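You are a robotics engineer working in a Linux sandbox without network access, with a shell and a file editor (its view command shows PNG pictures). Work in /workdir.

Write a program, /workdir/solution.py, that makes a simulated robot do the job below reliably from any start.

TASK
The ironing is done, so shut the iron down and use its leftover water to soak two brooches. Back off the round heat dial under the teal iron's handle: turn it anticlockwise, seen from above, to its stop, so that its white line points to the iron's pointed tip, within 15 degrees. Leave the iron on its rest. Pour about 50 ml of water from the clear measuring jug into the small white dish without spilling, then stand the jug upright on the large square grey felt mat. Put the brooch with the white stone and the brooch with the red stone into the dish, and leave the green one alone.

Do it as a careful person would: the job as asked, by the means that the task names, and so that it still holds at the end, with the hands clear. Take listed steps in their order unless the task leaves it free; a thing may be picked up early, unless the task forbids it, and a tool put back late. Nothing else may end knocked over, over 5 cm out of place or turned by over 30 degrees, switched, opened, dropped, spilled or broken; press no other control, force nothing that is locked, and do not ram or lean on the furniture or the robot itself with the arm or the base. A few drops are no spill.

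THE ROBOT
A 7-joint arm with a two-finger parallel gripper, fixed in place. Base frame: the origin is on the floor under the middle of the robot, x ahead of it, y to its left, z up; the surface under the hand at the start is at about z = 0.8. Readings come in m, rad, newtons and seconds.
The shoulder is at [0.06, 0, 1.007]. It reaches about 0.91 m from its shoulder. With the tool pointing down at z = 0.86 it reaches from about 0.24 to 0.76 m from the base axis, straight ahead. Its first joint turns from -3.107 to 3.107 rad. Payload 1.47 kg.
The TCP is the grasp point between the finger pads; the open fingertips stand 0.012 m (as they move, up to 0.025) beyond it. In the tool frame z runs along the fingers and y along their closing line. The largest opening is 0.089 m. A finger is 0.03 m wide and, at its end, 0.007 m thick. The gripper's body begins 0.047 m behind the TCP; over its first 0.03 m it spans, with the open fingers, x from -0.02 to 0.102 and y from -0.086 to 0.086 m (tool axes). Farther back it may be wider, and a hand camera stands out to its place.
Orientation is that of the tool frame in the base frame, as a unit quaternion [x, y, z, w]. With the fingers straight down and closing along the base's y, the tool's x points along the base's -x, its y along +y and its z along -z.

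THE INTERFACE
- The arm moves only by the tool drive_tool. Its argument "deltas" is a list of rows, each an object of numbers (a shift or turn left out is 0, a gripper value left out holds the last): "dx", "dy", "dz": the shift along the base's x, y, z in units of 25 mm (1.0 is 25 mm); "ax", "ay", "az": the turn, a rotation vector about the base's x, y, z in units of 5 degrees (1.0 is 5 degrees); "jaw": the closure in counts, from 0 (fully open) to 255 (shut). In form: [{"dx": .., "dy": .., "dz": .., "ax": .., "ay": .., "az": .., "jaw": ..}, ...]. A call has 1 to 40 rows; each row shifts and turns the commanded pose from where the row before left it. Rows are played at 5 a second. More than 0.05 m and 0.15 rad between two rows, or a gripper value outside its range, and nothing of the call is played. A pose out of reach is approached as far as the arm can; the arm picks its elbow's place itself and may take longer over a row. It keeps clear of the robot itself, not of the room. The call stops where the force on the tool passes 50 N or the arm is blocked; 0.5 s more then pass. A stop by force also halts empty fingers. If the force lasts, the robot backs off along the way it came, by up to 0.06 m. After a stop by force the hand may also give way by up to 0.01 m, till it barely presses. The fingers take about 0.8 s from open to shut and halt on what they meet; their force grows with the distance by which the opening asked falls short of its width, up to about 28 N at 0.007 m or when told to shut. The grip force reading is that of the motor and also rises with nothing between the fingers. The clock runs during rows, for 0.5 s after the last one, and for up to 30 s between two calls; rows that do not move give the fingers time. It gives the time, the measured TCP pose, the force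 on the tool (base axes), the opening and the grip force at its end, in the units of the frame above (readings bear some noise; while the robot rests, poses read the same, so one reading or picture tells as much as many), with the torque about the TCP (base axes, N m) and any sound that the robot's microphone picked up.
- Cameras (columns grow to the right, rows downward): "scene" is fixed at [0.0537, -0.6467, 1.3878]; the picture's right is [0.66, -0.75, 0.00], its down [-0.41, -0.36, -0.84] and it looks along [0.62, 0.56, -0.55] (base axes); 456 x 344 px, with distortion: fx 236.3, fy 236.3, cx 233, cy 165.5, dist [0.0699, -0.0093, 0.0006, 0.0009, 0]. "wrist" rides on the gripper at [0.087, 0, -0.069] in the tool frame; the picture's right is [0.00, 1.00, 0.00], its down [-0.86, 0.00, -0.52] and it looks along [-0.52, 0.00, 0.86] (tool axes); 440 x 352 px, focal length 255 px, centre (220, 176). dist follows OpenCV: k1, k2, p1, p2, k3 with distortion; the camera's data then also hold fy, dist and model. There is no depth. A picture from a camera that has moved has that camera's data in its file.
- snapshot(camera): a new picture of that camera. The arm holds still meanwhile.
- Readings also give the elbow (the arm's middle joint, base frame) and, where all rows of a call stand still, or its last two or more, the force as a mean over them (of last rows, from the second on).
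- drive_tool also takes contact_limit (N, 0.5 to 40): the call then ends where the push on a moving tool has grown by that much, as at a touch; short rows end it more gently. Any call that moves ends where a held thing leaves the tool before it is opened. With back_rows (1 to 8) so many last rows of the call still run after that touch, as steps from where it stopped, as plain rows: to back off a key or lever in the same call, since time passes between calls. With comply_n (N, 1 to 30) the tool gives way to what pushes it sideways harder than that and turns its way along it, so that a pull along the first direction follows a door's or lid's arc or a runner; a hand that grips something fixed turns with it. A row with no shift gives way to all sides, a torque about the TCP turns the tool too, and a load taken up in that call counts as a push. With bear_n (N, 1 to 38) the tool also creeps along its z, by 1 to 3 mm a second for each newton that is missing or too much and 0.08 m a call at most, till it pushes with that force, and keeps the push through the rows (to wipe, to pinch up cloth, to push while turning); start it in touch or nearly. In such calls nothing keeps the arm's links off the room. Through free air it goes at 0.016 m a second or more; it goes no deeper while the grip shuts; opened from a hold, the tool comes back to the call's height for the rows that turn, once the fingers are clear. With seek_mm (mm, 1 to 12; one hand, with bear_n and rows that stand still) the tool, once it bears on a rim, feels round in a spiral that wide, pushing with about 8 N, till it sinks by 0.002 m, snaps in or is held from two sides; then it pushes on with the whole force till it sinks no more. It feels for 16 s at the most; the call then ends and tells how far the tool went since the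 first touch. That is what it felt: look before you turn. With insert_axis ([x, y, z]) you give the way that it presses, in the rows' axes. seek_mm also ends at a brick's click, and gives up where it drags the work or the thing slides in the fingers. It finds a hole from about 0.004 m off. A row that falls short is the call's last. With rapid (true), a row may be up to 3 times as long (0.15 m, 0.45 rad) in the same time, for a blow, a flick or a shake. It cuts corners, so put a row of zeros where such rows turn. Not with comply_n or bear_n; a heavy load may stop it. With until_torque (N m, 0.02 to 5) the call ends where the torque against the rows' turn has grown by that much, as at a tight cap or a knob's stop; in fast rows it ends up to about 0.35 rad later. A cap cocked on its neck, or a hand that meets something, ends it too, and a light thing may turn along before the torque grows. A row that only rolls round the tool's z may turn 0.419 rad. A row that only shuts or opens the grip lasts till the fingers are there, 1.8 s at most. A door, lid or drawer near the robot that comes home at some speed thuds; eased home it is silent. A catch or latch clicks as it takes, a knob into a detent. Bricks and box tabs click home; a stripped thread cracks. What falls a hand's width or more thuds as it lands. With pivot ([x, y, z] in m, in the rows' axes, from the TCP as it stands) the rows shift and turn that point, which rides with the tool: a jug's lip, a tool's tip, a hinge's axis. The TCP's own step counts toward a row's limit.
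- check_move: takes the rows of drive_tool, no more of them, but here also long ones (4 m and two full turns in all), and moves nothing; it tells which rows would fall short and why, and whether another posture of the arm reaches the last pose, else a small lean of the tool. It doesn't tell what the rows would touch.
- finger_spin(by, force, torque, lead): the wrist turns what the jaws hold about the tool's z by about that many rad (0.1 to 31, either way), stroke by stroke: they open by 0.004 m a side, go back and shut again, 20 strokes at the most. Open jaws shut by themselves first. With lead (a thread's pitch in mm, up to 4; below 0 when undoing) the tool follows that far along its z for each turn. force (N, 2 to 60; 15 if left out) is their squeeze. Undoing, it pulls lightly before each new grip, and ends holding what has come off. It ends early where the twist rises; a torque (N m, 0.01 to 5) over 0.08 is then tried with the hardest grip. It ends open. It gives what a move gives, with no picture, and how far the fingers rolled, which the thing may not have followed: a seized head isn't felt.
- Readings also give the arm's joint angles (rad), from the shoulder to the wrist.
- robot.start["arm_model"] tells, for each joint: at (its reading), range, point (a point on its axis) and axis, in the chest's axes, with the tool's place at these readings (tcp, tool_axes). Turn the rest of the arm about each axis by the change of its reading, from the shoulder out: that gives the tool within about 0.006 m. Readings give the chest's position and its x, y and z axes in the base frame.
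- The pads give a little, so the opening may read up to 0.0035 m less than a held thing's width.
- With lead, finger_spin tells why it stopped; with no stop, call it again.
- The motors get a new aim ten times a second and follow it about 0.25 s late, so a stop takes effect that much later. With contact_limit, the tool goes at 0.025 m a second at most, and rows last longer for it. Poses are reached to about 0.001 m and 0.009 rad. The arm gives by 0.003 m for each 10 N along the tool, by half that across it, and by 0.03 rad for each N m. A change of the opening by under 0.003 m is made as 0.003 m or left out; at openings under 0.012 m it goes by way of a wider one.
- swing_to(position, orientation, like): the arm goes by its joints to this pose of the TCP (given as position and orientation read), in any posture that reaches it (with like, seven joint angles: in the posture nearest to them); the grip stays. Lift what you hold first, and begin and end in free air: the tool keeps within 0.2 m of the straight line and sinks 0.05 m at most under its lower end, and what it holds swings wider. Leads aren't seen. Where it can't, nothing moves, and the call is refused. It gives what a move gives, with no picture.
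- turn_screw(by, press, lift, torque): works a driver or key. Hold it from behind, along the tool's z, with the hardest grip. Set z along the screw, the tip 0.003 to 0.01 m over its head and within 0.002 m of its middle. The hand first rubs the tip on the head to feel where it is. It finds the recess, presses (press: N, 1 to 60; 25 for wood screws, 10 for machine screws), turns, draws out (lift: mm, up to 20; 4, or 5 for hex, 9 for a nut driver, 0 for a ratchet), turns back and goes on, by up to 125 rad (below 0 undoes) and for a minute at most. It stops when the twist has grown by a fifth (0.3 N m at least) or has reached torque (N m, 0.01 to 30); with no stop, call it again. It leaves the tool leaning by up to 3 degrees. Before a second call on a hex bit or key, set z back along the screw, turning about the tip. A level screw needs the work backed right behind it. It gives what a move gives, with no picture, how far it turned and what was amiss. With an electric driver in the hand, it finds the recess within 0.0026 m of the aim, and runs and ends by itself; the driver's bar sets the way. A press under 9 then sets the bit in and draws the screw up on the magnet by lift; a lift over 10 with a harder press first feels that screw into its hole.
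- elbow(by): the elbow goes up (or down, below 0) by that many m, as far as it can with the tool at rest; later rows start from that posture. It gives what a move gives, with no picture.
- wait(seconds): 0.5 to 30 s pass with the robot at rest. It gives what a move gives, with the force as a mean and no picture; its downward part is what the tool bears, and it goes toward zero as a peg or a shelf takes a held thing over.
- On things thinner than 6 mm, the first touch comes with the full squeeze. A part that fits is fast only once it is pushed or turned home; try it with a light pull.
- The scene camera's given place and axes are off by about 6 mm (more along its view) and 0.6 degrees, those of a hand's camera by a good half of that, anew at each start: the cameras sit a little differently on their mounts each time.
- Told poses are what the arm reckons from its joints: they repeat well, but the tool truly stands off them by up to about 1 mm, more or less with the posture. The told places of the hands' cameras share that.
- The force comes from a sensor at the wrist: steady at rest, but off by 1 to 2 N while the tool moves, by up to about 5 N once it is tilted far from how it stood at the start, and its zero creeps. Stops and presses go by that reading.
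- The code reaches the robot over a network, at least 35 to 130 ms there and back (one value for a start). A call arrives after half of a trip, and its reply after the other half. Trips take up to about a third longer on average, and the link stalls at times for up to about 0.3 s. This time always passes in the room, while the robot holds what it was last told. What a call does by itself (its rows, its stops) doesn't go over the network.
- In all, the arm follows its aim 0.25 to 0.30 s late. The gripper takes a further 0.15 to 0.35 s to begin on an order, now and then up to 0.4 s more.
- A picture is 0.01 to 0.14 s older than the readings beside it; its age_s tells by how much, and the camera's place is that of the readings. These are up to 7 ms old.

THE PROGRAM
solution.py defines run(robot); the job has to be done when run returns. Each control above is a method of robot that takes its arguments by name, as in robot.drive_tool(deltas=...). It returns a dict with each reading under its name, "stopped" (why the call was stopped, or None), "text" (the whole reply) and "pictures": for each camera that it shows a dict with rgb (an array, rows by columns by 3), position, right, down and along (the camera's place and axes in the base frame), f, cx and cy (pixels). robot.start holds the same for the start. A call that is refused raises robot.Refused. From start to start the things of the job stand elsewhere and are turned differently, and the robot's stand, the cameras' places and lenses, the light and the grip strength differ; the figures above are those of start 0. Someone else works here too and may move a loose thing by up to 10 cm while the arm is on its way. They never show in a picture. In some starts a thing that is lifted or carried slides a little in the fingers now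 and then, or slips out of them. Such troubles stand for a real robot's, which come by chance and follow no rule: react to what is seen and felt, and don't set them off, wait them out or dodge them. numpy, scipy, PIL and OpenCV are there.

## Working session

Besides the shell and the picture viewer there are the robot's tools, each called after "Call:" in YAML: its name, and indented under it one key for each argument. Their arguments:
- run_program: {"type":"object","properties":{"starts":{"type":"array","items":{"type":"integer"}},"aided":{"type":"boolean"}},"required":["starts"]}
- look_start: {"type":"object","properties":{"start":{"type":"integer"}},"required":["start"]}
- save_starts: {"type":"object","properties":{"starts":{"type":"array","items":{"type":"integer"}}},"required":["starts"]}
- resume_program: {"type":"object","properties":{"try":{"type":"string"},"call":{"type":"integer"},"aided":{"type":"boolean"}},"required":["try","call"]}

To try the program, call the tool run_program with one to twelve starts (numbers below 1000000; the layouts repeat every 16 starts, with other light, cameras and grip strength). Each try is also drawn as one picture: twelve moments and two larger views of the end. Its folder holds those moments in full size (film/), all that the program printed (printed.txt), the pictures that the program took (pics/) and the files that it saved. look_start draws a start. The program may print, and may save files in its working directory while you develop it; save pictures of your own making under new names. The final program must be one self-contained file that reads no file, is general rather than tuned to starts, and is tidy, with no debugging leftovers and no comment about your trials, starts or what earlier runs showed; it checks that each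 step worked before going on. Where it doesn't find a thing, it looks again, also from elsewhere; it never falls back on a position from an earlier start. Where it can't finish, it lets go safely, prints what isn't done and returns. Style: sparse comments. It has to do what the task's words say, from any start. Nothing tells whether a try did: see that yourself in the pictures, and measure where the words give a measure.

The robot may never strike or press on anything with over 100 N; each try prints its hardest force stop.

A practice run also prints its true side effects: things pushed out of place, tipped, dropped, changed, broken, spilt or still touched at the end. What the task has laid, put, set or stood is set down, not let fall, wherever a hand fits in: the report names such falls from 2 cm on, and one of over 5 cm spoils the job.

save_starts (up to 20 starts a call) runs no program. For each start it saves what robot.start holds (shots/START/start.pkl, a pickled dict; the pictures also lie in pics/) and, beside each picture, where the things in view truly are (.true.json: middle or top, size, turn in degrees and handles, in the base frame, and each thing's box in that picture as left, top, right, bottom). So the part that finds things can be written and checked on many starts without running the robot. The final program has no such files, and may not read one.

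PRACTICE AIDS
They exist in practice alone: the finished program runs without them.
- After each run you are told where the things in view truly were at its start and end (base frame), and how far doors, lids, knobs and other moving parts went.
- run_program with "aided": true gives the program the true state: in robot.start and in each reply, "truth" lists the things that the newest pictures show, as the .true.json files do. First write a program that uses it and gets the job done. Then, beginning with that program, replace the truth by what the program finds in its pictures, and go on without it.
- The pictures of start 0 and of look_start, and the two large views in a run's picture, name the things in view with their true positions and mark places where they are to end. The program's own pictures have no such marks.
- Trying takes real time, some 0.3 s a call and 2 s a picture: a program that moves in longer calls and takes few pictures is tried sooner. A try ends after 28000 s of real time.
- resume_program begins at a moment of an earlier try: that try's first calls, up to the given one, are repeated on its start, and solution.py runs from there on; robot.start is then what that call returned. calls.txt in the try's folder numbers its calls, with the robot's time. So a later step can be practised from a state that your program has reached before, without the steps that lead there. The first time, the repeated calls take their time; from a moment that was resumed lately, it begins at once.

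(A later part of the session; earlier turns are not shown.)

View /workdir/out/a.png

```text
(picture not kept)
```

```bash
cd /workdir && cat src/d_things.py
```

```text
# ---------------------------------------------------------------- finding the things

DISH_RADIUS, DISH_TOP = 0.055, TABLE + 0.024
DISH_FLAT, DISH_FLOOR, DISH_SLOPE = 0.0297, TABLE + 0.0064, 0.77
BROOCH_RADIUS = 0.016
DIAL_RADIUS, DIAL_TOP, IRON_DECK = 0.02, TABLE + 0.089, TABLE + 0.081
ORIGIN = np.zeros(3)


def on_table(places):
    return (places[..., 0] > 0.2) & (norm(places - at_height(SHOULDER, TABLE)) < 0.9)


def around(centre, radius):
    return lambda places: on_table(places) & (norm((places - centre)[..., :2]) < radius)


def ring_colours(picture, centre, radii):
    points = circles(centre, np.asarray(radii), 36)[..., 0, :].reshape(-1, 3)
    return picture.colours(points)[picture.seen(points)]


def find_dish(picture, region=on_table):
    """The middle of the dish's rim and how well it fits, or None."""
    found = []
    for place in picture.search(circles(ORIGIN, DISH_RADIUS, 32), DISH_TOP, 3, region, blur=2.0):
        place, fit = picture.settle(circles(ORIGIN, DISH_RADIUS), place, blur=1.2)
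        inside, outside = ring_colours(picture, place, [0.05, 0.052]), ring_colours(picture, place, [0.06, 0.064])
        if fit > 1.2 and len(inside) > 36 and len(outside) > 18:
            colour = np.median(inside, 0)
            if colour.mean() > 1.1 * np.median(outside) and np.ptp(colour) < 0.3 * colour.max():
                found.append((place, fit))
    return max(found, key=lambda f: f[1], default=None)


def stone_colour(picture, place, against):
    """The colour of a brooch's stone, judged against something grey or white; or None."""
    stone = ring_colours(picture, place + 0.005 * UP, [0.002, 0.004, 0.005])
    if len(stone) < 90 or len(against) < 10:
        return None
    tint = np.log((np.median(stone, 0) + 8) / (np.median(against, 0) + 8))
    if tint[0] - tint[1] > 0.3 and tint[2] > tint[1] - 0.15:
        return "red"
    if tint[1] - tint[0] > 0.25:
        return "green"
    return "white" if tint.min() > -0.25 and np.ptp(tint) < 0.25 else None


def gilt_discs(picture, on_mat):
    """Brooches as they show from afar against the grey mat."""
    outline = circles(ORIGIN, BROOCH_RADIUS, 40)
    for place in picture.search(outline[::2], MAT_TOP + 0.003, 2, on_mat, 8, blur=1.8, channel="gold"):
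        place, fit = picture.settle(outline, place, blur=1.2, channel="gold")
        sectors = picture.contrast(place + outline, 1.2, channel="gold").reshape(8, -1).mean(1)
        felt = ring_colours(picture, place, [0.022, 0.026])
        if fit > 1.25 and np.sort(sectors)[1] > 0.3 * fit and len(felt) > 30:
            grey = np.median(felt, 0) + 8
            if np.ptp(grey) < 0.3 * grey.max():
                yield stone_colour(picture, place, 1.35 * felt), at_height(place, MAT_TOP), fit


def pearl_rings(picture, ground):
    """Brooches as they show from near by, on any ground and under water: by their ten pearls."""
    points, rgb, seen = picture.plan(picture.ground(picture.centre, ground + 0.005), 0.2, 0.0008)
    span = 0.0008 * np.arange(-20, 21)
    offsets = span[:, None] + 1j * span
    ring = np.exp(-np.square((np.abs(offsets) - 0.012) / 0.001))
    ring /= ring.sum()
    wave, blue = ring * np.exp(10j * np.angle(offsets)), np.log(rgb[..., 2] + 15.0)
    cosine, sine, mean, square, in_view = (cv2.filter2D(image, -1, kernel) for image, kernel in (
        (blue, wave.real.copy()), (blue, wave.imag.copy()), (blue, ring), (blue ** 2, ring), (1.0 * seen, ring)))
    fit = np.hypot(cosine, sine) / np.sqrt(square - mean ** 2 + 0.0025) * (in_view > 0.8) * on_table(points)
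    for peak in zip(*np.nonzero((fit > 0.38) & (fit == ndimage.maximum_filter(fit, 21)))):
        place, pearls = at_height(points[peak], ground), ring_colours(picture, points[peak], [0.0115, 0.0125])
        yield stone_colour(picture, place, pearls[np.argsort(-pearls[:, 2])[:15]]), place, 3 + fit[peak]


def gilding(rgb):
    rgb = smooth(rgb, 0.8)
    return (rgb[..., :2].min(-1) - rgb[..., 2]) / (rgb.mean(-1) + 10)


def gilt_backs(picture, ground):
    """Brooches that lie face down, as they may after a fall."""
    points, rgb, seen = picture.plan(picture.ground(picture.centre, ground + 0.006), 0.3, 0.001)
    gold, core, edge = gilding(rgb), disc(5), disc(24, 20)
    gilt = np.float32(seen & on_table(points) & (gold > np.median(gilding(picture.rgb)) + 0.17))
    fit = cv2.filter2D(gilt, -1, disc(16)) - 2 * cv2.filter2D(gilt, -1, edge)
    fit *= cv2.filter2D(gold, -1, core) - cv2.filter2D(gold, -1, edge) > 0.18
    fit *= (cv2.filter2D(gilt, -1, core) > 0.7) & (cv2.filter2D(np.float32(seen), -1, edge) > 0.7)
    for peak in zip(*np.nonzero((fit > 0.45) & (fit == ndimage.maximum_filter(fit, 25)))):
        yield "hidden", at_height(points[peak], ground), 4 + fit[peak]


def find_brooches(picture, on_mat, ground=MAT_TOP):
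    """The brooches in view, best first, as (stone's colour, "hidden" or None, place on the ground, fit)."""
    found = [*pearl_rings(picture, ground), *gilt_discs(picture, on_mat), *gilt_backs(picture, ground)]
    found.sort(key=lambda f: (f[0] is None, -f[2]))
    return [f for i, f in enumerate(found) if all(norm(f[1] - better[1]) > 0.02 for better in found[:i])]


def dish_load(picture, dish):
    """How many brooches' worth of the dish's floor is covered, and towards which heading."""
    points, rgb, seen = picture.plan(at_height(dish, DISH_FLOOR + 0.006), 0.07, 0.001)
    floor = seen & (norm((picture.ground(picture.project(points), DISH_TOP) - dish)[..., :2]) < 0.046)
    gold = gilding(rgb)
    covered = np.uint8(floor & (gold > np.median(gold[floor]) + 0.04))
    covered = ndimage.binary_fill_holes(cv2.morphologyEx(covered, cv2.MORPH_CLOSE, np.uint8(disc(3) > 0)))
    covered = ndimage.binary_opening(covered, disc(7) > 0)
    return 1e-6 * covered.sum() / (np.pi * BROOCH_RADIUS ** 2), bearing((points[covered] - dish).sum(0))


def teal_mask(picture):
    rgb = smooth(picture.rgb, 1.0) + 8
    rgb /= np.median(rgb / rgb.mean(2, keepdims=True), (0, 1))
    red, green, blue = np.log(rgb).transpose(2, 0, 1)
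    return (np.minimum(green, blue) - red > 0.14) & (np.abs(green - blue) < 0.2) & (picture.free > 0)


def find_iron(picture):
    """The place of the iron's tip, the heading from its heel to its tip and how central it is, or None."""
    teal = cv2.morphologyEx(teal_mask(picture).astype(np.uint8), cv2.MORPH_OPEN, np.ones((2, 2)))
    labels, count = ndimage.label(cv2.morphologyEx(teal, cv2.MORPH_CLOSE, np.ones((21, 21))))
    if not count:
        return None
    body = (labels == 1 + np.bincount(labels.ravel())[1:].argmax()) & (teal > 0)
    hull = cv2.convexHull(np.argwhere(body)[:, ::-1].astype(np.int32))
    uv = np.argwhere(cv2.fillConvexPoly(np.zeros_like(teal), hull, 1))[:, ::-1].astype(float)
    points = picture.ground(uv, TABLE + 0.035)
    middle = points.mean(0)
    axis = np.linalg.svd(points - middle, full_matrices=False)[2][0]
    along = (points - middle) @ axis
    if np.sum(along > along.max() - 0.03) > np.sum(along < along.min() + 0.03):
        axis, along = -axis, -along
    if not 0.25 < np.ptp(along) < 0.35:
        return None
    tip = picture.ground(uv[along > along.max() - 0.006].mean(0), TABLE + 0.018)
    return tip, bearing(axis), picture.f / (picture.f + norm(uv.mean(0) - picture.centre))


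def find_dial(picture, near):
    """The middle of the dial's top and the heading of its white line (None if unseen), or None."""
    outline = circles(ORIGIN, DIAL_RADIUS, 48)
    facing = outline.mean(1) @ (picture.position - near) > 0
    outline = np.where(facing[:, None, None], outline + (IRON_DECK - DIAL_TOP) * UP, outline * 0.97)
    places = picture.search(outline, DIAL_TOP, 3, around(near, 0.13), blur=2.0, channel="teal")
    fits = [picture.settle(outline, place, blur=1.2, channel="teal") for place in places]
    place, fit = max(fits, key=lambda f: f[1], default=(None, 0))
    if fit < 1.3:
        return None
    headings = np.arange(0.0, 360.0)
    red = picture.colours(place + 0.002 * UP + np.linspace(0.009, 0.016, 8)[:, None, None] * heading(headings))[..., 0]
    line_like = ndimage.gaussian_filter1d(np.percentile(red, 30, axis=0), 2, mode="wrap")
    clear = line_like.max() > 1.5 * np.median(line_like) + 8
    return place, headings[line_like.argmax()] if clear else None


def find_mat(picture):
    """The middle of the mat's top, its heading and the fit, or None."""
    side = strokes(np.linspace([MAT_HALF, -MAT_HALF, 0], [MAT_HALF, MAT_HALF, 0], 41))
    square = np.vstack([side @ rot_z(a).T for a in (0, 90, 180, 270)])

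    def score(x, blur):
        return picture.contrast(placed(square, x, MAT_TOP), blur).mean(1)

    grey = smooth(picture.rgb.mean(2), 1.5)
    rough = smooth(np.hypot(*np.gradient(grey)) / (grey + 10), 2.5)
    plain = (rough < np.percentile(rough, 45)) & (grey > np.median(grey)) & (picture.free > 0)
    labels, count = ndimage.label(plain)
    if not count:
        return None
    uv = np.argwhere(labels == 1 + np.bincount(labels.ravel())[1:].argmax()).mean(0)[::-1]
    guess = np.r_[picture.ground(uv, MAT_TOP)[:2], 0]
    fits = []
    for yaw in (-30, 0, 30):
        x = climb(lambda x: score(x, 5.0), guess + [0, 0, yaw], [0.08, 0.08, 10], 10, 500)[0]
        fits.append(climb(lambda x: score(x, 1.5), x, [0.006, 0.006, 1], 8))
    x, fit = max(fits, key=lambda f: f[1])
    return (at_height(x, MAT_TOP), x[2], fit) if fit > 0.85 else None


JUG_HEIGHT, JUG_FLOOR, JUG_RADIUS, JUG_GRAMS = 0.146, 0.006, 0.0589, 180
LIP, SPILL_RADIUS = np.array([0.0707, 0.0, JUG_HEIGHT]), 0.066


def rim_radius(degrees):
    return JUG_RADIUS + (LIP[0] - JUG_RADIUS) * np.exp(-np.square(wrap(degrees) / 16.8))


def jug_outline():
    """The rim and the top of the handle in the jug's frame: x to the spout, z up from its foot."""
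    angles = np.r_[-40:40:2.0, 40:321:4.0]
    rim = strokes(rim_radius(angles)[:, None] * heading(angles) + JUG_HEIGHT * UP)
    bars = [strokes(np.linspace([-0.062, y, 0.138], [-0.086, y, 0.138], 7)) for y in (-0.008, 0.008)]
    return np.vstack([rim] + bars)


def placed(outline, x, z):
    """Copies of an outline for a stack of (x, y, heading)."""
    turns = turn(np.radians(x[:, 2:3]) * UP)
    return outline @ np.swapaxes(turns, 1, 2)[:, None] + np.c_[x[:, :2], 0 * x[:, 0] + z][:, None, None]


def find_jug(picture, region=on_table, z=TABLE):
    """The middle of the standing jug's foot, the heading of its spout and the fit, or None."""
    outline, fits = jug_outline(), []

    def score(x):
        return picture.contrast(placed(outline, x, z), 1.0, "ridge").mean(1)

    for place in picture.search(circles(ORIGIN, JUG_RADIUS, 48), z + JUG_HEIGHT, 1, region, blur=1.2, kind="ridge"):
        place = picture.settle(circles(ORIGIN, JUG_RADIUS), place, blur=1.0, kind="ridge")[0]
        turns = np.array([[*place[:2], a] for a in range(0, 360, 2)])
        fits.append(climb(score, turns[score(turns).argmax()], [0.001, 0.001, 2], 8, 64))
    x, fit = max(fits, key=lambda f: f[1], default=(None, 0))
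    return (at_height(x, z), x[2], fit) if fit > 0.5 else None


def same_jug(a, b):
    return norm(a[0] - b[0]) < 0.007 and abs(wrap(a[1] - b[1])) < 9


def sure_jug_finder():
    """A finder that believes a faint sighting of the jug only once a second picture agrees with it."""
    earlier = []

    def finder(picture):
        found = find_jug(picture)
        if found is None or found[2] > 1.0 or any(same_jug(found, other) for other in earlier):
            return found
        earlier.append(found)
        return None
    return finder


def inner_radius(height):
    return 0.0485 + 0.068 * (height - JUG_FLOOR)


def on_wall(angles, heights):
    angles, heights = (grid.ravel() for grid in np.meshgrid(angles, heights))
    return (inner_radius(heights) + 0.003)[:, None] * heading(angles) + heights[:, None] * UP


def scale_marks():
    """The jug's red ticks and figures from 375 ml up, as points in its frame with weights."""
    parts = []
    for count, z in enumerate((0.0548, 0.0694, 0.0835, 0.097, 0.1102, 0.1229), 3):
        parts.append(on_wall(np.arange(69.5, 80 if count % 2 else 88), [z]))
        if count % 2 == 0:
            parts.append(on_wall(np.arange(89.5, 113 if count == 8 else 103, 1.5), [z - 0.0013, z + 0.0013]))
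    return np.vstack(parts), np.ones(sum(map(len, parts)))


def learn_marks(picture, jug):
    """The pattern that the scale makes in this picture, as points in the jug's frame with weights."""
    points = on_wall(np.arange(63, 119, 0.25), np.arange(0.015, 0.132, 0.00025))
    uv = picture.project(jug[0] + points @ jug[1].T)
    single = np.unique(np.round(uv) @ [1, 4096], return_index=True)[1]
    weights = sample(picture.redness(0.9), uv[single])
    strong = np.argsort(-np.maximum(weights, -0.8 * weights))[:1200]
    return points[single[strong]], weights[strong]


# How far the jug may be off its expected pose: roll, sag and twist at the pinch and spin about
# its axis in degrees; shift outwards and upwards in millimetres.
STANDING = np.array([0.03, 0.03, 3.0, 3.0, 3.0, 0.5])
JUST_TAKEN = np.array([3.0, 1.0, 2.0, 3.0, 1.5, 5.0])
HELD = np.array([1.5, 0.25, 0.25, 1.5, 0.25, 4.0])


def fit_marks(picture, marks, jug, pinched, play, blur):
    """The pose near the expected one at which the jug's marks fit the picture best, and the fit."""
    (points, weights), frame = marks, rot_z(bearing(pinched))
    layers = {b: picture.redness(b) for b in (2.0, blur)}

    def changes(x):
        tilts = turn(np.radians(x[:, :3]) @ frame.T)
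        shifts = 1e-3 * (x[:, 4:5] * frame[:, 0] + x[:, 5:6] * UP)
        return pinched - tilts @ pinched + shifts, tilts @ turn(np.radians(x[:, 3:4]) * UP)

    def pixels(x, chosen):
        shifts, turns = changes(x)
        return picture.project(jug[0] + (points[chosen] @ np.swapaxes(turns, 1, 2) + shifts[:, None]) @ jug[1].T)

    def score(x, chosen, b):
        fit = sample(layers[b], pixels(x, chosen)) @ weights[chosen] / np.abs(weights[chosen]).sum()
        return fit - 0.003 * np.square(x / play).sum(1)

    few = np.flatnonzero(weights > 0)[:600:1 + len(weights) // 500]
    trials = np.vstack([np.zeros(6), np.random.default_rng(1).standard_t(3, (4000, 6)) * play])
    x = max((climb(lambda x: score(x, few, 2.0), trial, np.minimum(play, 1.5), 8, 100)
             for trial in trials[np.argsort(-score(trials, few, 2.0))[:4]]), key=lambda f: f[1])[0]
    in_view = sample(smooth(picture.free, 2), pixels(x[None], slice(None))[0]) > 0.97
    if in_view.mean() < 0.3:
        return jug, 0.0
    x, fit = max((climb(lambda x: score(x, in_view, blur), start, np.minimum(play, 0.7), 24, 80)
                  for start in (x, np.zeros(6))), key=lambda f: f[1])
    before, after = pixels(np.array([0 * x, x]), in_view)
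    if norm(after - before).mean() < 1.0:
        x = x / 2  # a change of under a pixel is partly grain
    return compose(jug, tuple(part[0] for part in changes(x[None]))), fit


def jug_water(pictures, jug):
    """Millilitres in the upright jug, from the height of the water's tinted edge."""
    levels = np.arange(0.015, 0.12, 0.0002)
    rings = circles(jug[0] + levels[:, None] * jug[1][:, 2], inner_radius(levels) + 0.0005, 120)
    level = levels[sum(p.contrast(rings, 1.2, channel="teal").mean(1) for p in pictures).argmax()]
    a, b = inner_radius(JUG_FLOOR), inner_radius(level)
    return 1e6 * np.pi * (level - JUG_FLOOR) * (a * a + a * b + b * b) / 3


def tilt_that_keeps(volume):
    """The tilt at which the jug holds just so many millilitres."""
    tilts, z = np.arange(89.0, 5.0, -0.5), np.arange(JUG_FLOOR, JUG_HEIGHT, 0.001) + 0.0005
    r = inner_radius(z)
    dry = np.clip((SPILL_RADIUS - (JUG_HEIGHT - z) / np.tan(np.radians(tilts))[:, None]) / r, -1, 1)
    held = 1e3 * np.sum(r * r * (np.arccos(dry) - dry * np.sqrt(1 - dry * dry)), 1)
    return float(np.interp(volume, held, tilts))


def dish_depth(radius):
    return DISH_SLOPE * np.maximum(radius - DISH_FLAT, 0)


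def dish_water(picture, dish):
    """Millilitres in the dish, from the size of the water's tinted disc."""
    radii = np.arange(0.02, 0.0525, 0.0001)
    rings = circles(at_height(dish, DISH_FLOOR) + dish_depth(radii)[:, None] * UP, radii, 120)
    seen = picture.seen(rings[:, :, 0])
    fit = picture.contrast(rings, 1.0, channel="teal").sum(1) / np.maximum(seen.sum(1), 30)
    r = radii[fit.argmax()]
    if fit.max() < 0.9:
        return 0.0
    return 1e6 * np.pi * dish_depth(r) * (r * r + r * DISH_FLAT + DISH_FLAT ** 2) / 3


def find_bottle(picture):
    """The foot of the blue spray bottle and its size in pixels, or None."""
    red, green, blue = np.log(smooth(picture.rgb, 1.0) + 8).transpose(2, 0, 1)
    labels, count = ndimage.label((blue - np.maximum(red, green) > 0.35) & (picture.free > 0))
    sizes = np.bincount(labels.ravel())[1:]
    if not count or sizes.max() < 60:
        return None
    points = picture.ground(np.argwhere(labels == 1 + sizes.argmax())[:, ::-1].astype(float), TABLE)
    outwards = (points - picture.position) * [1, 1, 0]
    nearest = norm(outwards).argmin()
    return points[nearest] + 0.025 * outwards[nearest] / norm(outwards[nearest]), sizes.max()
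```

```bash
cd /workdir && cat src/c_picture.py && cat dev/dishes.py | head -40
```

```text
# ---------------------------------------------------------------- pictures

CHANNELS = {"grey": (1 / 3, 1 / 3, 1 / 3), "teal": (-1, 0.5, 0.5), "gold": (0.5, 0.5, -1)}


def sample(image, uv):
    """Bilinear samples of an image at pixel places of any shape; zero outside it."""
    flat = np.clip(uv, -9, 9999).astype(np.float32).reshape(-1, 2)
    padded = np.pad(flat, ((0, 1024 - len(flat) % 1024), (0, 0))).reshape(-1, 1024, 2)
    values = cv2.remap(image, padded, None, cv2.INTER_LINEAR)
    return values.reshape(-1, *image.shape[2:])[:len(flat)].reshape(uv.shape[:-1] + image.shape[2:])


def smooth(image, sigma):
    return cv2.GaussianBlur(image, (0, 0), sigma)


def disc(radius, inner=0.0):
    """Averaging kernel over a disc or ring, radii in pixels."""
    span = np.arange(-int(radius) - 1, int(radius) + 2)
    r = np.hypot(span, span[:, None])
    kernel = np.clip(radius + 0.5 - r, 0, 1) * (np.clip(r + 0.5 - inner, 0, 1) if inner else 1)
    return (kernel / kernel.sum()).astype(np.float32)


def strokes(points):
    """The short segments between consecutive points of a line."""
    return np.stack([points[..., :-1, :], points[..., 1:, :]], -2)


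def circles(centres, radii, count=72):
    return strokes(centres[..., None, :] + np.asarray(radii)[..., None, None]
                   * heading(np.linspace(0, 360, count + 1)))


def climb(score, x, spread, rounds=14, count=120):
    """Cross-entropy search for the parameters with the best score; score takes a stack of them."""
    random, x, cover = np.random.default_rng(1), np.array(x, float), np.diag(np.square(spread))
    for _ in range(rounds):
        trials = x + random.normal(size=(count, len(x))) @ np.linalg.cholesky(cover).T
        trials[0] = x
        elite = trials[np.argsort(-score(trials))[:count // 8]]
        cover = 0.3 * cover + 0.7 * (elite - x).T @ (elite - x) / len(elite)
        x = elite.mean(0)
    return x, float(score(x[None])[0])


class Picture:
    """A wrist picture. mount corrects the camera's told place: a shift and a turn in its own axes."""

    def __init__(self, data, mount, opening=FULL_OPENING):
        self.data, self.layers = data, {}
        self.rgb = np.asarray(data["rgb"], np.float32)
        self.f, self.centre = data["f"], np.array([data["cx"], data["cy"]]) - 0.5
        told = np.stack([data["right"], data["down"], data["along"]], 1)
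        self.position = np.asarray(data["position"]) + told @ mount[:3]
        self.axes = told @ turn(mount[3:])
        self.tool = told @ CAMERA_AXES.T
        self.tcp = np.asarray(data["position"]) - self.tool @ CAMERA_AT
        self.free = np.zeros(self.rgb.shape[:2], np.float32)
        self.free[3:-3, 3:-3] = 1
        finger = np.array([(x, opening / 2 + y, fingertip(opening) + z) for x in (-0.017, 0.018)
                           for y, z in ((-0.002, 0.002), (0.01, 0.002), (-0.003, -0.07), (0.036, -0.06))])
        for side in (-1, 1):
            self.hide(self.tcp + (finger * [1, side, 1]) @ self.tool.T)

    def hide(self, points):
        cv2.fillConvexPoly(self.free, cv2.convexHull(self.project(points).astype(np.int32)), 0)

    def project(self, points):
        local = (points - self.position) @ self.axes
        return self.centre + self.f * local[..., :2] / np.maximum(local[..., 2:], 0.005)

    def ground(self, uv, z):
        rays = np.concatenate([(uv - self.centre) / self.f, np.ones_like(uv[..., :1])], -1) @ self.axes.T
        return self.position + rays * (z - self.position[2]) / np.minimum(rays[..., 2:], -0.05)

    def seen(self, points):
        return sample(self.free, self.project(points)) > 0.5

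    def colours(self, points):
        return sample(self.rgb, self.project(points))

    def plan(self, centre, half, pixel):
        """The level plane round centre as seen from above: its points, colours and what is in view."""
        span = np.arange(-half, half + pixel / 2, pixel)
        points = centre + np.stack(np.broadcast_arrays(span[:, None], span, 0.0), -1)
        uv = self.project(points)
        return points, sample(self.rgb, uv), sample(self.free, uv) > 0.5

    def layer(self, channel, kind, blur):
        """First or second derivatives of a channel, in units of their usual size."""
        if (channel, kind, blur) not in self.layers:
            image = self.rgb @ np.float32(CHANNELS[channel])
            light = self.rgb.mean(2) + 10
            if channel == "grey":
                light = smooth(light, 6)
            else:
                image, light = image / light, 1
            down, right = np.gradient(smooth(image, blur))
            parts = [right, down] if kind == "step" else [*np.gradient(right)[::-1], np.gradient(down)[0]]
            parts = np.dstack([part / light for part in parts])
            self.layers[channel, kind, blur] = parts / (np.median(norm(parts)) + 1e-6) * self.free[..., None]
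        return self.layers[channel, kind, blur]

    def redness(self, blur):
        """How much redder each pixel is than its surroundings."""
        red = self.rgb @ np.float32([1, -0.6, -0.4]) / (smooth(self.rgb.mean(2), 2) + 15)
        red = smooth(red, blur) - smooth(red, 2.5 * blur + 1)
        return np.arcsinh(red / (4 * np.median(np.abs(red)) + 1e-9)) * self.free

    def contrast(self, segments, blur, kind="step", channel="grey"):
        """How much the channel rises to each segment's left (step), or peaks on it (ridge)."""
        uv = self.project(segments)
        along = uv[..., 1, :] - uv[..., 0, :]
        along /= norm(along)[..., None] + 1e-9
        x, y = along[..., 1], -along[..., 0]
        d = sample(self.layer(channel, kind, blur), (uv[..., 0, :] + uv[..., 1, :]) / 2)
        if kind == "step":
            return np.arcsinh((d[..., 0] * x + d[..., 1] * y) / 3)
        return np.arcsinh(-(d[..., 0] * x * x + 2 * d[..., 1] * x * y + d[..., 2] * y * y) / 3)

    def search(self, outline, z, stride, region, count=4, **how):
        """The places at height z, within the region, where an outline fits best."""
        rows, columns = self.free.shape
        places = self.ground(np.mgrid[:columns:stride, :rows:stride].T.astype(float), z)
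        inside = region(places)
        scores = np.full(inside.shape, -9.0)
        parts = np.array_split(places[inside], 1 + inside.sum() // 3000)
        scores[inside] = np.concatenate([self.contrast(p[:, None, None] + outline, **how).mean(1) for p in parts])
        peaks = inside & (scores == ndimage.maximum_filter(scores, 7))
        return places[peaks][np.argsort(-scores[peaks])[:count]]

    def settle(self, outline, place, **how):
        """Slide an outline to where it fits best near the place. Returns that place and the fit."""
        def score(xy):
            return self.contrast(np.c_[xy, 0 * xy[:, 0] + place[2]][:, None, None] + outline, **how).mean(1)
        xy, fit = climb(score, place[:2], [1.5 * norm(place - self.position) / self.f] * 2, 8, 48)
        return at_height(xy, place[2]), fit


def calibrate(pictures):
    """The camera's mount, from where the outlines of the open fingers lie in its pictures."""
    inner, outer, x, tip = 0.0455, 0.0534, 0.015, 0.012
    sides = [((x, outer, tip - 0.011), (x, outer, tip)), ((x, outer, tip), (x, inner + 0.002, tip)),
             ((x - 0.003, inner, tip - 0.0004), (0.003 - x, inner, tip - 0.0004)),
             ((-x, inner, tip - 0.003), (-x, inner, tip - 0.034))]
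    edge = np.vstack([strokes(np.linspace(a, b, 17)) for a, b in sides])
    outline = np.vstack([edge[:, ::-1], edge * [1, -1, 1]])
    nominal = dict(pictures[0].data, position=CAMERA_AT, **dict(zip(("right", "down", "along"), CAMERA_AXES.T)))
    views = [Picture(dict(nominal, rgb=p.rgb), np.zeros(6)) for p in pictures]
    for view in views:
        view.free[:] = 1
    spread = np.array([0.003] * 3 + [0.004] * 3)

    def score(mounts, blur):
        local = (outline - CAMERA_AT) @ CAMERA_AXES - mounts[:, None, None, :3]
        moved = local @ turn(mounts[:, 3:])[:, None] @ CAMERA_AXES.T + CAMERA_AT
        fit = np.mean([view.contrast(moved, blur).mean(-1) for view in views], 0)
        return fit - 0.004 * np.square(mounts / spread).sum(1)

    mount = climb(lambda m: score(m, 3.0), np.zeros(6), spread, 10, 240)[0]
    return climb(lambda m: score(m, 1.0), mount, spread / 3, 20)
# plan views round the dish after each pour and at the end
exec(open('dev/k4.py').read().split("if __name__")[0])
import re
ims=[];lab=[]
for a in sys.argv[1:]:
  for d in sorted(glob.glob('runs/'+a+'*')):
    r=d[5:]; t=open(d+'/log.txt').read(); L={l['n']:l for l in loadrun(r)}
    ns=[int(x) for x in re.findall(r'read_poured <pic (\d+)>',t)]
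    end=[n for n,l in L.items() if ns and n>ns[-1] and l['hold'] is None and norm((l['pose'][0]-l['dish'])[:2])<0.04][:1]
    for n in (end or ns[-1:]):
        l=L[n]; sp=yaw_of(compose(L[ns[-1]]['pose'],inverse(L[ns[-1]]['hold'])))
        span=np.arange(-.11,.11,.0009); pts=np.stack(np.broadcast_arrays(span[None,:],-span[:,None],0.),-1)@rot_z(sp).T+at_height(l['dish'],.815)
        im=P(l).colours(pts); im=np.clip(im*min(2,150/np.percentile(im,90)),0,255)
        ims.append(im.astype(np.uint8)); lab.append(f"{r[9:]}:{n}")
montage(ims,'out/a.png',6,1,lab)
```

```bash
cd /workdir && cat src/a_base.py src/b_arm.py; cat dev/wrap.py; cat mk.sh
```

```text
"""Turn the iron's dial off, pour 50 ml into the dish, park the jug and soak two brooches."""
import itertools

import cv2
import numpy as np
from scipy import ndimage
from scipy.spatial.transform import Rotation

UP = np.array([0.0, 0.0, 1.0])
TABLE = 0.8
MAT_TOP = TABLE + 0.012
MAT_HALF = 0.265
SHOULDER = np.array([0.06, 0.0, 1.007])
CAMERA_AT = np.array([0.087, 0.0, -0.069])
CAMERA_AXES = np.array([[0.0, -0.856, -0.517], [1.0, 0.0, 0.0], [0.0, -0.517, 0.856]])
CAMERA_PITCH = 31.1
FULL_OPENING = 0.0888


class Unfinished(Exception):
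    """A step of the job could not be done."""


class Slipped(Unfinished):
    """The held thing left the fingers."""


class Awkward(Unfinished):
    """The held thing cannot be brought where it should go as it is held."""


# ---------------------------------------------------------------- geometry

def turn(vector):
    return Rotation.from_rotvec(vector).as_matrix()


def turn_between(a, b):
    return Rotation.from_matrix(b @ np.swapaxes(a, -1, -2)).as_rotvec()


def rot_x(degrees):
    return turn([np.radians(degrees), 0, 0])


def rot_y(degrees):
    return turn([0, np.radians(degrees), 0])


def rot_z(degrees):
    return turn([0, 0, np.radians(degrees)])


def heading(degrees):
    a = np.radians(degrees)
    return np.stack([np.cos(a), np.sin(a), 0 * a], -1)


def bearing(vector):
    return np.degrees(np.arctan2(vector[1], vector[0]))


def wrap(degrees):
    return (degrees + 180) % 360 - 180


def norm(v):
    return np.linalg.norm(v, axis=-1)


def at_height(point, z):
    return np.array([point[0], point[1], z])


def tool_axes(yaw, lean=0.0):
    """Fingers lean from straight down towards the heading yaw; the camera is on that side."""
    return rot_z(yaw) @ rot_y(-lean) @ np.diag([1.0, -1.0, -1.0])


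def camera_pose(target, distance, yaw, pitch):
    """Tool pose at which the wrist camera looks at target, pitch degrees off the vertical."""
    axes = tool_axes(yaw, pitch + CAMERA_PITCH)
    return np.asarray(target) - axes @ (CAMERA_AT + distance * CAMERA_AXES[:, 2]), axes


def fingertip(opening):
    """How far the fingertips stand beyond the TCP."""
    return np.sqrt(0.055 ** 2 - (0.0355 - (FULL_OPENING - opening) / 2) ** 2) - 0.030


def line(start, end, step, angle=5.0, ease=True):
    """Poses from start (left out) to end."""
    shift, spin = end[0] - start[0], turn_between(start[1], end[1])
    count = max(1.0, norm(shift) / step, np.degrees(norm(spin)) / angle)
    count = int(np.ceil(count * (1.5 if ease else 1.0) - 1e-6))
    t = np.arange(1, count + 1) / count
    if ease:
        t = t * t * (3 - 2 * t)
    return [(start[0] + u * shift, turn(u * spin) @ start[1]) for u in t]


def shifted(pose, shift):
    return pose[0] + shift, pose[1]


def backed(pose, distance):
    return shifted(pose, -distance * pose[1][:, 2])


def compose(a, b):
    return a[0] + a[1] @ b[0], a[1] @ b[1]


def inverse(pose):
    return -pose[1].T @ pose[0], pose[1].T


class Kinematics:
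    """The arm's model; all methods work on stacks of postures."""

    def __init__(self, start):
        model, chest = start["arm_model"], np.array(start["chest position"])
        self.zero = np.array(model["at"])
        self.limits = np.array(model["range"]) + [0.15, -0.15]
        self.points = np.array(model["point"]) + chest
        self.axes = np.array(model["axis"]) / norm(np.array(model["axis"]))[:, None]
        self.tcp = np.array(model["tcp"]) + chest
        self.tool = Rotation.from_matrix(np.array(model["tool_axes"]).T).as_matrix()
        self.skew = np.cross(np.eye(3), self.axes[:, None])

    def forward(self, q):
        d = (q - self.zero)[..., None, None]
        turns = np.eye(3) + np.sin(d) * self.skew + (1 - np.cos(d)) * (self.skew @ self.skew)
        frame, shift = np.tile(np.eye(3), (len(q), 1, 1)), np.zeros((len(q), 3))
        points, axes = np.empty((2, len(q), 7, 3))
        for i in range(7):
            points[:, i], axes[:, i] = frame @ self.points[i] + shift, frame @ self.axes[i]
            frame = frame @ turns[:, i]
            shift = points[:, i] - frame @ self.points[i]
        return frame @ self.tcp + shift, frame @ self.tool, points, axes

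    def converge(self, q, position, axes, rounds, elbow_up=False):
        """Least-motion inverse kinematics, as the arm does it. Returns postures and misses."""
        for i in range(rounds + 1):
            tcp, tool, points, joint_axes = self.forward(q)
            miss = np.hstack([position - tcp, 0.3 * turn_between(tool, axes)])
            if i == rounds:
                return q, norm(miss)
            jac = np.concatenate([np.cross(joint_axes, tcp[:, None] - points), 0.3 * joint_axes], 2)
            solver = jac @ np.linalg.inv(np.swapaxes(jac, 1, 2) @ jac + 2e-5 * np.eye(6))
            wish = np.zeros_like(q)
            if elbow_up and i < rounds - 4:
                wish[:, 2] = -0.5 * q[:, 2]
            step = wish + np.einsum("nij,nj->ni", solver, miss - np.einsum("nij,ni->nj", jac, wish))
            step *= np.minimum(1, 0.4 / (np.abs(step).max(1, keepdims=True) + 1e-9))
            q = np.clip(q + step, *self.limits.T)

    def postures(self, poses):
        """The best elbow-up posture for each pose, or NaN where there is none."""
        seeds = np.array([[0, 0.3, 0, 1.6, j5, 1.3, j7] for j5 in (0, -1.2, 1.2) for j7 in (0, -2, 2)])
        position = np.repeat([p for p, _ in poses], len(seeds), 0)
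        axes = np.repeat([a for _, a in poses], len(seeds), 0)
        q = np.tile(seeds, (len(poses), 1))
        q[:, 0] = np.arctan2(position[:, 1], position[:, 0] - SHOULDER[0])
        q, miss = self.converge(q, position, axes, 30, elbow_up=True)
        cost = np.abs(q) @ [0, 0, 2, 0, 0.3, 0, 0.1] + 2.0 * (q[:, 5] < 0)
        cost[(miss > 5e-4) | (q[:, 3] < 0.65) | (np.abs(q[:, 2]) > 0.5)] = np.inf
        cost, q = cost.reshape(len(poses), -1), q.reshape(len(poses), -1, 7)
        best = q[np.arange(len(poses)), cost.argmin(1)]
        best[np.isinf(cost.min(1))] = np.nan
        return best

    def track(self, q, position, axes):
        """Postures along a stack of paths, as the arm would follow them, and which paths it can follow."""
        trail, good = [], ~np.isnan(q[:, 0])
        q = np.nan_to_num(q, nan=0.5)
        for i in range(position.shape[1]):
            before, (q, miss) = q, self.converge(q, position[:, i], axes[:, i], 3)
            good &= (miss < 1e-3) & (np.abs(q - before).max(1) < 0.45) & (q[:, 3] > 0.6) & (q[:, 5] > 0.2)
            trail.append(q)
            if not good.any():
                break
        return np.stack(trail, 1), good


# ---------------------------------------------------------------- the room and the arm

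def box(centre, half, yaw=0.0):
    axes = rot_z(yaw)

    def distance(points):
        over = np.abs((points - centre) @ axes) - half
        return norm(np.maximum(over, 0)) + np.minimum(over.max(-1), 0)
    return distance


def post(centre, radius, top):
    def distance(points):
        over = np.stack([norm(points[..., :2] - centre[:2]) - radius, points[..., 2] - top], -1)
        return norm(np.maximum(over, 0)) + np.minimum(over.max(-1), 0)
    return distance


def side_wall(y):
    return lambda points: y - points[..., 1]


def hand_balls(opening):
    """Balls (x, y, z, radius) that cover the hand, in the tool frame."""
    y, tip = opening / 2, fingertip(opening)
    pairs = [(0.008, y + 0.002, tip - 0.007, 0.007), (-0.008, y + 0.002, tip - 0.007, 0.007),
             (0, y + 0.006, tip - 0.03, 0.016), (0, 0.03 + 0.7 * y, -0.055, 0.022), (0, 0.025, -0.095, 0.036)]
    single = [(0, 0, -0.14, 0.05), (0, 0, -0.19, 0.048), (0, 0, -0.25, 0.052), (-0.04, 0, -0.11, 0.025),
              (0.092, 0, -0.078, 0.024), (0.06, 0, -0.115, 0.016)]
    return np.array(pairs + [(x, -y, z, r) for x, y, z, r in pairs] + single)


class Arm:
    """Moves the robot, keeps track of the commanded pose and knows what is in the way."""

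    def __init__(self, robot):
        self.robot, self.model = robot, Kinematics(robot.start)
        self.read(robot.start)
        self.aim = self.pose
        self.mount = np.zeros(6)
        self.room = {"table": lambda points: points[..., 2] - TABLE,
                     "column": post(SHOULDER, 0.085, SHOULDER[2] + 0.06)}

    def read(self, reply):
        self.reply = reply
        self.pose = np.array(reply["position"]), Rotation.from_quat(reply["orientation"]).as_matrix()
        self.joints = np.array(reply["joint angles"])
        self.opening = reply["grip_width"]
        return reply

    def clearance(self, q, opening=None, load=None, ignore=()):
        """For each posture, the least gap between the room and the arm with its load (tool frame points)."""
        tcp, tool, joints, _ = self.model.forward(q)
        balls = hand_balls(self.opening if opening is None else opening)
        if load is not None:
            balls = np.vstack([balls, np.c_[load, np.zeros(len(load))]])
        share = np.linspace(0.25, 1, 5)[:, None]
        points = np.hstack([tcp[:, None] + balls[:, :3] @ np.swapaxes(tool, 1, 2),
                            joints[:, 3:4] * (1 - share) + joints[:, 5:6] * share])
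        radii = np.r_[balls[:, 3], [0.06] * len(share)]
        return np.min([(distance(points) - radii).min(1)
                       for name, distance in self.room.items() if not name.startswith(ignore)], 0)

    def rehearse(self, paths, start=None, **body):
        """The least gap along each of some equally long paths (-1: out of reach), and the postures on them."""
        q = self.model.postures([path[0] for path in paths]) if start is None else np.tile(start, (len(paths), 1))
        trail, good = self.model.track(q, *(np.array([[pose[i] for pose in path] for path in paths]) for i in (0, 1)))
        return np.array([self.clearance(t, **body).min() if ok else -1 for t, ok in zip(trail, good)]), trail

    def accepts(self, poses):
        """Whether the robot itself expects to reach all of the poses."""
        keep = np.unique(np.linspace(len(poses) - 1, 0, 40).round().astype(int))
        return "would fall short" not in self.robot.check_move(deltas=self.rows([poses[i] for i in keep]))["text"]

    def rows(self, poses, jaw=None):
        rows = []
        for a, b in zip([self.aim] + poses, poses):
            step = np.r_[(b[0] - a[0]) / 0.025, np.degrees(turn_between(a[1], b[1])) / 5]
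            rows.append(dict(zip(("dx", "dy", "dz", "ax", "ay", "az"), step.tolist())))
            if jaw is not None:
                rows[-1]["jaw"] = jaw
        return rows

    def follow(self, poses, jaw=None, **options):
        """Drive through the poses. Returns why the arm stopped early, or None."""
        size = int(np.ceil(len(poses) / np.ceil(len(poses) / 40)))
        for i in range(0, len(poses), size):
            part = poses[i:i + size]
            reply = self.read(self.robot.drive_tool(deltas=self.rows(part, jaw), **options))
            if reply["stopped"]:
                self.aim = self.pose
                return reply["stopped"]
            self.aim = part[-1]
            if norm(self.pose[0] - self.aim[0]) > 0.015:
                raise Unfinished("the arm could not follow its path")
        return None

    def move(self, pose, step=0.02, angle=5.0, jaw=None):
        stopped = self.follow(line(self.aim, pose, step, angle), jaw)
        if stopped:
            raise Unfinished(f"the arm was stopped: {stopped}")

    def feel(self, pose, step=0.001, limit=4.0):
        """Creep towards the pose. Returns whether something was touched on the way."""
        return self.follow(line(self.aim, pose, step, 2.0, ease=False), contact_limit=limit) is not None

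    def grip(self, opening):
        jaw = int(round(255 * (1 - np.clip(opening / FULL_OPENING, 0, 1))))
        self.follow([self.aim] * 2, jaw)
        return self.opening

    def rest(self, seconds=1.0):
        """Stand still. Returns the weight on the tool."""
        return -self.read(self.robot.wait(seconds=seconds))["mean force"][2]

    def routes(self, goal):
        """Lists of postures to swing through, on clear ways to the goal posture."""
        ends = np.array([self.joints, goal])
        needed = min(0.025, self.clearance(ends).min() - 0.004)
        tcp, tool = self.model.forward(ends)[:2]
        raised = ends
        for share in (0.3, 0.6, 1.0):
            inwards = (at_height([0.42, 0.05], 0) - tcp) * [0.2, 0.2, 0]
            raised = self.model.converge(raised, tcp + share * (inwards + 0.15 * UP), tool, 6)[0]
        first, last = (np.array([0.2, -0.3, 0, 1.9, 0, 1.4, q[6]]) for q in ends)
        for vias in ([], [raised[0]], [raised[1]], list(raised), [first], [last], [first, last],
                     [raised[0], first], [last, raised[1]], [raised[0], first, last, raised[1]]):
            stops = [ends[0]] + vias + [goal]
            path = np.vstack([np.linspace(a, b, 25) for a, b in zip(stops, stops[1:])])
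            if self.clearance(path).min() >= needed:
                yield stops[1:]

    def swing(self, q):
        tcp, tool = (part[0] for part in self.model.forward(q[None])[:2])
        try:
            self.read(self.robot.swing_to(position=tcp.tolist(), like=q.tolist(),
                                          orientation=Rotation.from_matrix(tool).as_quat().tolist()))
        except self.robot.Refused:
            return False
        self.aim = self.pose if self.reply["stopped"] else (tcp, tool)
        if self.reply["stopped"]:
            raise Unfinished(f"the arm was stopped: {self.reply['stopped']}")
        return True

    def travel(self, pose, posture=None):
        """Swing the empty hand to the pose. Returns False where there is no clear way."""
        goal = self.model.postures([pose])[0] if posture is None else posture
        if np.isnan(goal[0]) or self.clearance(goal[None])[0] < 0.005:
            return False
        for _ in range(3):
            route = next((r for r in self.routes(goal) if self.swing(r[0])), None)
            if route is None:
                return False
            if all(self.swing(q) for q in route[1:]):
                return True
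        return False

    def look(self):
        return Picture(self.robot.snapshot(camera="wrist")["pictures"]["wrist"], self.mount, self.opening)

    def imagine(self, pose, opening):
        """A stand-in for the picture from a tool pose, to tell what would be in view."""
        data = dict(self.robot.start["pictures"]["wrist"], position=pose[0] + pose[1] @ CAMERA_AT)
        data.update(zip(("right", "down", "along"), (pose[1] @ CAMERA_AXES).T))
        return Picture(data, self.mount, opening)


# ---- development logging
import time as _time, pickle as _pickle, traceback as _tb
np.set_printoptions(precision=4, suppress=True, linewidth=200)
_log = open("log.txt", "w")
_state = dict(depth=0, t=0.0, n=0, truth=None, looks=[], job=None)


def _short(v):
    if isinstance(v, Picture):
        return f"<pic {v.data.get('n')}>"
    if isinstance(v, np.ndarray):
        if v.shape == (3, 3):
            return f"R(x>{bearing(v[:, 0]):.0f},z{np.round(v[:, 2], 2)})"
        return str(v) if v.size < 10 else f"arr{v.shape}"
    if isinstance(v, (list, tuple)):
        if len(v) > 6:
            return f"[{len(v)}: ..{_short(v[-1])}]"
        return "(" + ", ".join(_short(x) for x in v) + ")"
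    if isinstance(v, (float, np.floating)):
        return f"{v:.4g}"
    if callable(v):
        return "fn"
    return str(v)[:200]


def _say(*a):
    print(f"{_state['n']:3d} {_state['t']:5.0f} " + " " * _state["depth"] + " ".join(x if isinstance(x, str) else _short(x) for x in a), file=_log, flush=True)


def _trace(owner, name, enter=False, args=True):
    f = owner[name] if isinstance(owner, dict) else getattr(owner, name)

    def g(*a, **k):
        shown = a if isinstance(owner, dict) else a[1:]
        if enter:
            _say(">", name, *shown)
        _state["depth"] += enter
        t = _time.process_time()
        try:
            r = f(*a, **k)
        finally:
            _state["depth"] -= enter
        _say("<" if enter else "-", name, *(shown if args and not enter else ()), "=", r, f"[{_time.process_time() - t:.1f}s]")
        return r
    if isinstance(owner, dict):
        owner[name] = g
    else:
        setattr(owner, name, g)


class _Spy:
    def __init__(self, robot):
        self._r, self.start, self.Refused = robot, robot.start, robot.Refused
        self.aided = "truth" in robot.start

    def __getattr__(self, name):
        def call(**k):
            _state["n"] += 1
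            try:
                r = getattr(self._r, name)(**k)
            except self.Refused as e:
                _state.setdefault("replies", []).append((name, k, None))
                _say("REFUSED", name, str(e)[:200])
                raise
            _state["t"] = r.get("time", _state["t"])
            _state.setdefault("replies", []).append((name, k, r))
            if name == "snapshot":
                for c, d in r["pictures"].items():
                    d["n"] = _state["n"]
                job = _state["job"]
                _state["looks"].append(dict(n=_state["n"], pics=r["pictures"], truth=r.get("truth"), mount=job.arm.mount, opening=job.arm.opening,
                                            pose=job.arm.pose, aim=job.arm.aim, hold=job.hold, dish=job.dish, jug=job.jug))
                if r.get("truth"):
                    items = [f"{t['name'].split()[-1]} {np.array(t.get('centre', t.get('top')))}" + "".join(f" {x}={t[x]}" for x in ('yaw', 'tilt', 'now') if x in t)
                             for t in r["truth"] if t["name"] in ("measuring jug", "trinket dish", "hijab brooch", "iron heat dial")]
                    new = [i for i in items if i not in _state.setdefault("told", set())]
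                    _state["told"].update(new)
                    if new:
                        _say("  TRUTH:", "; ".join(new))
            elif name == "check_move":
                if "would fall short" in r["text"]:
                    _say("  check:", r["text"][:300].replace("\n", " "))
            elif name != "swing_to" or r["stopped"]:
                _say(f"  {name}", len(k.get("deltas", ())), np.array(r["position"]), "F", np.round(r.get("mean force", r["wrist_force"]), 2), "T", np.round(r["torque"], 3),
                     f"w={r['grip_width']} {r['grip_force']}", str(r["stopped"] or "")[:70], str(r.get("heard") or ""))
            return r
        return call


for _n in "find_dish find_brooches find_iron find_dial find_mat find_jug jug_water dish_water calibrate".split():
    _trace(globals(), _n)
for _n in [n for n in vars(Job) if n in """survey see_dial turn_dial wind_dial see_jug take_jug lift_jug face_dish pour park_jug stand_jug take_brooch lay_in_dish soak retire
        reach_over tip lower_jug let_go seek_brooch dish_shows fill_dish""".split()]:
    _trace(Job, _n, True)
for _n in "way_to jug_stands read_poured".split():
    _trace(Job, _n)
_fit_marks, _read = fit_marks, Job.read_poured


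def _read2(self, *a):
    r = _read(self, *a)
    _say("water", self.water, "trim", self.trim, "overlap", self.overlap())
    _state.setdefault("poured", []).append(round(float(r)))
    return r


Job.read_poured = _read2


def fit_marks(picture, marks, jug, pinched, play, blur):
    pose, fit = _fit_marks(picture, marks, jug, pinched, play, blur)
    d = compose(inverse(jug), pose)
    _say("- marks", picture, f"fit {fit:.2f} tilt {tilt_of(pose):.2f} at pinch {np.round((d[0] + d[1] @ pinched - pinched) * 1e3, 1)} turn",
         np.round(np.degrees(turn_between(np.eye(3), d[1])), 2), f"pinch {bearing(pinched):.0f} z {pinched[2]:.4f}")
    return pose, fit


_trace(Arm, "travel")
_init, _run = Job.__init__, run


def _new_init(self, robot):
    _init(self, robot)
    _state["job"] = self


Job.__init__ = _new_init


def run(robot):
    try:
        _run(_Spy(robot))
    except Exception:
        _say(_tb.format_exc())
        print(_tb.format_exc()[-600:])
    finally:
        _pickle.dump(_state["looks"], open("looks.pkl", "wb"))
        _pickle.dump((robot.start, _state.get("replies")), open("replies.pkl", "wb"))
        print("calls", _state["n"], "time", _state["t"], "poured", _state.get("poured"))
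#!/bin/sh
cd /workdir; cat src/a_base.py src/b_arm.py src/c_picture.py src/d_things.py src/e_job.py "$@" > solution.py; python3 -m py_compile solution.py
```

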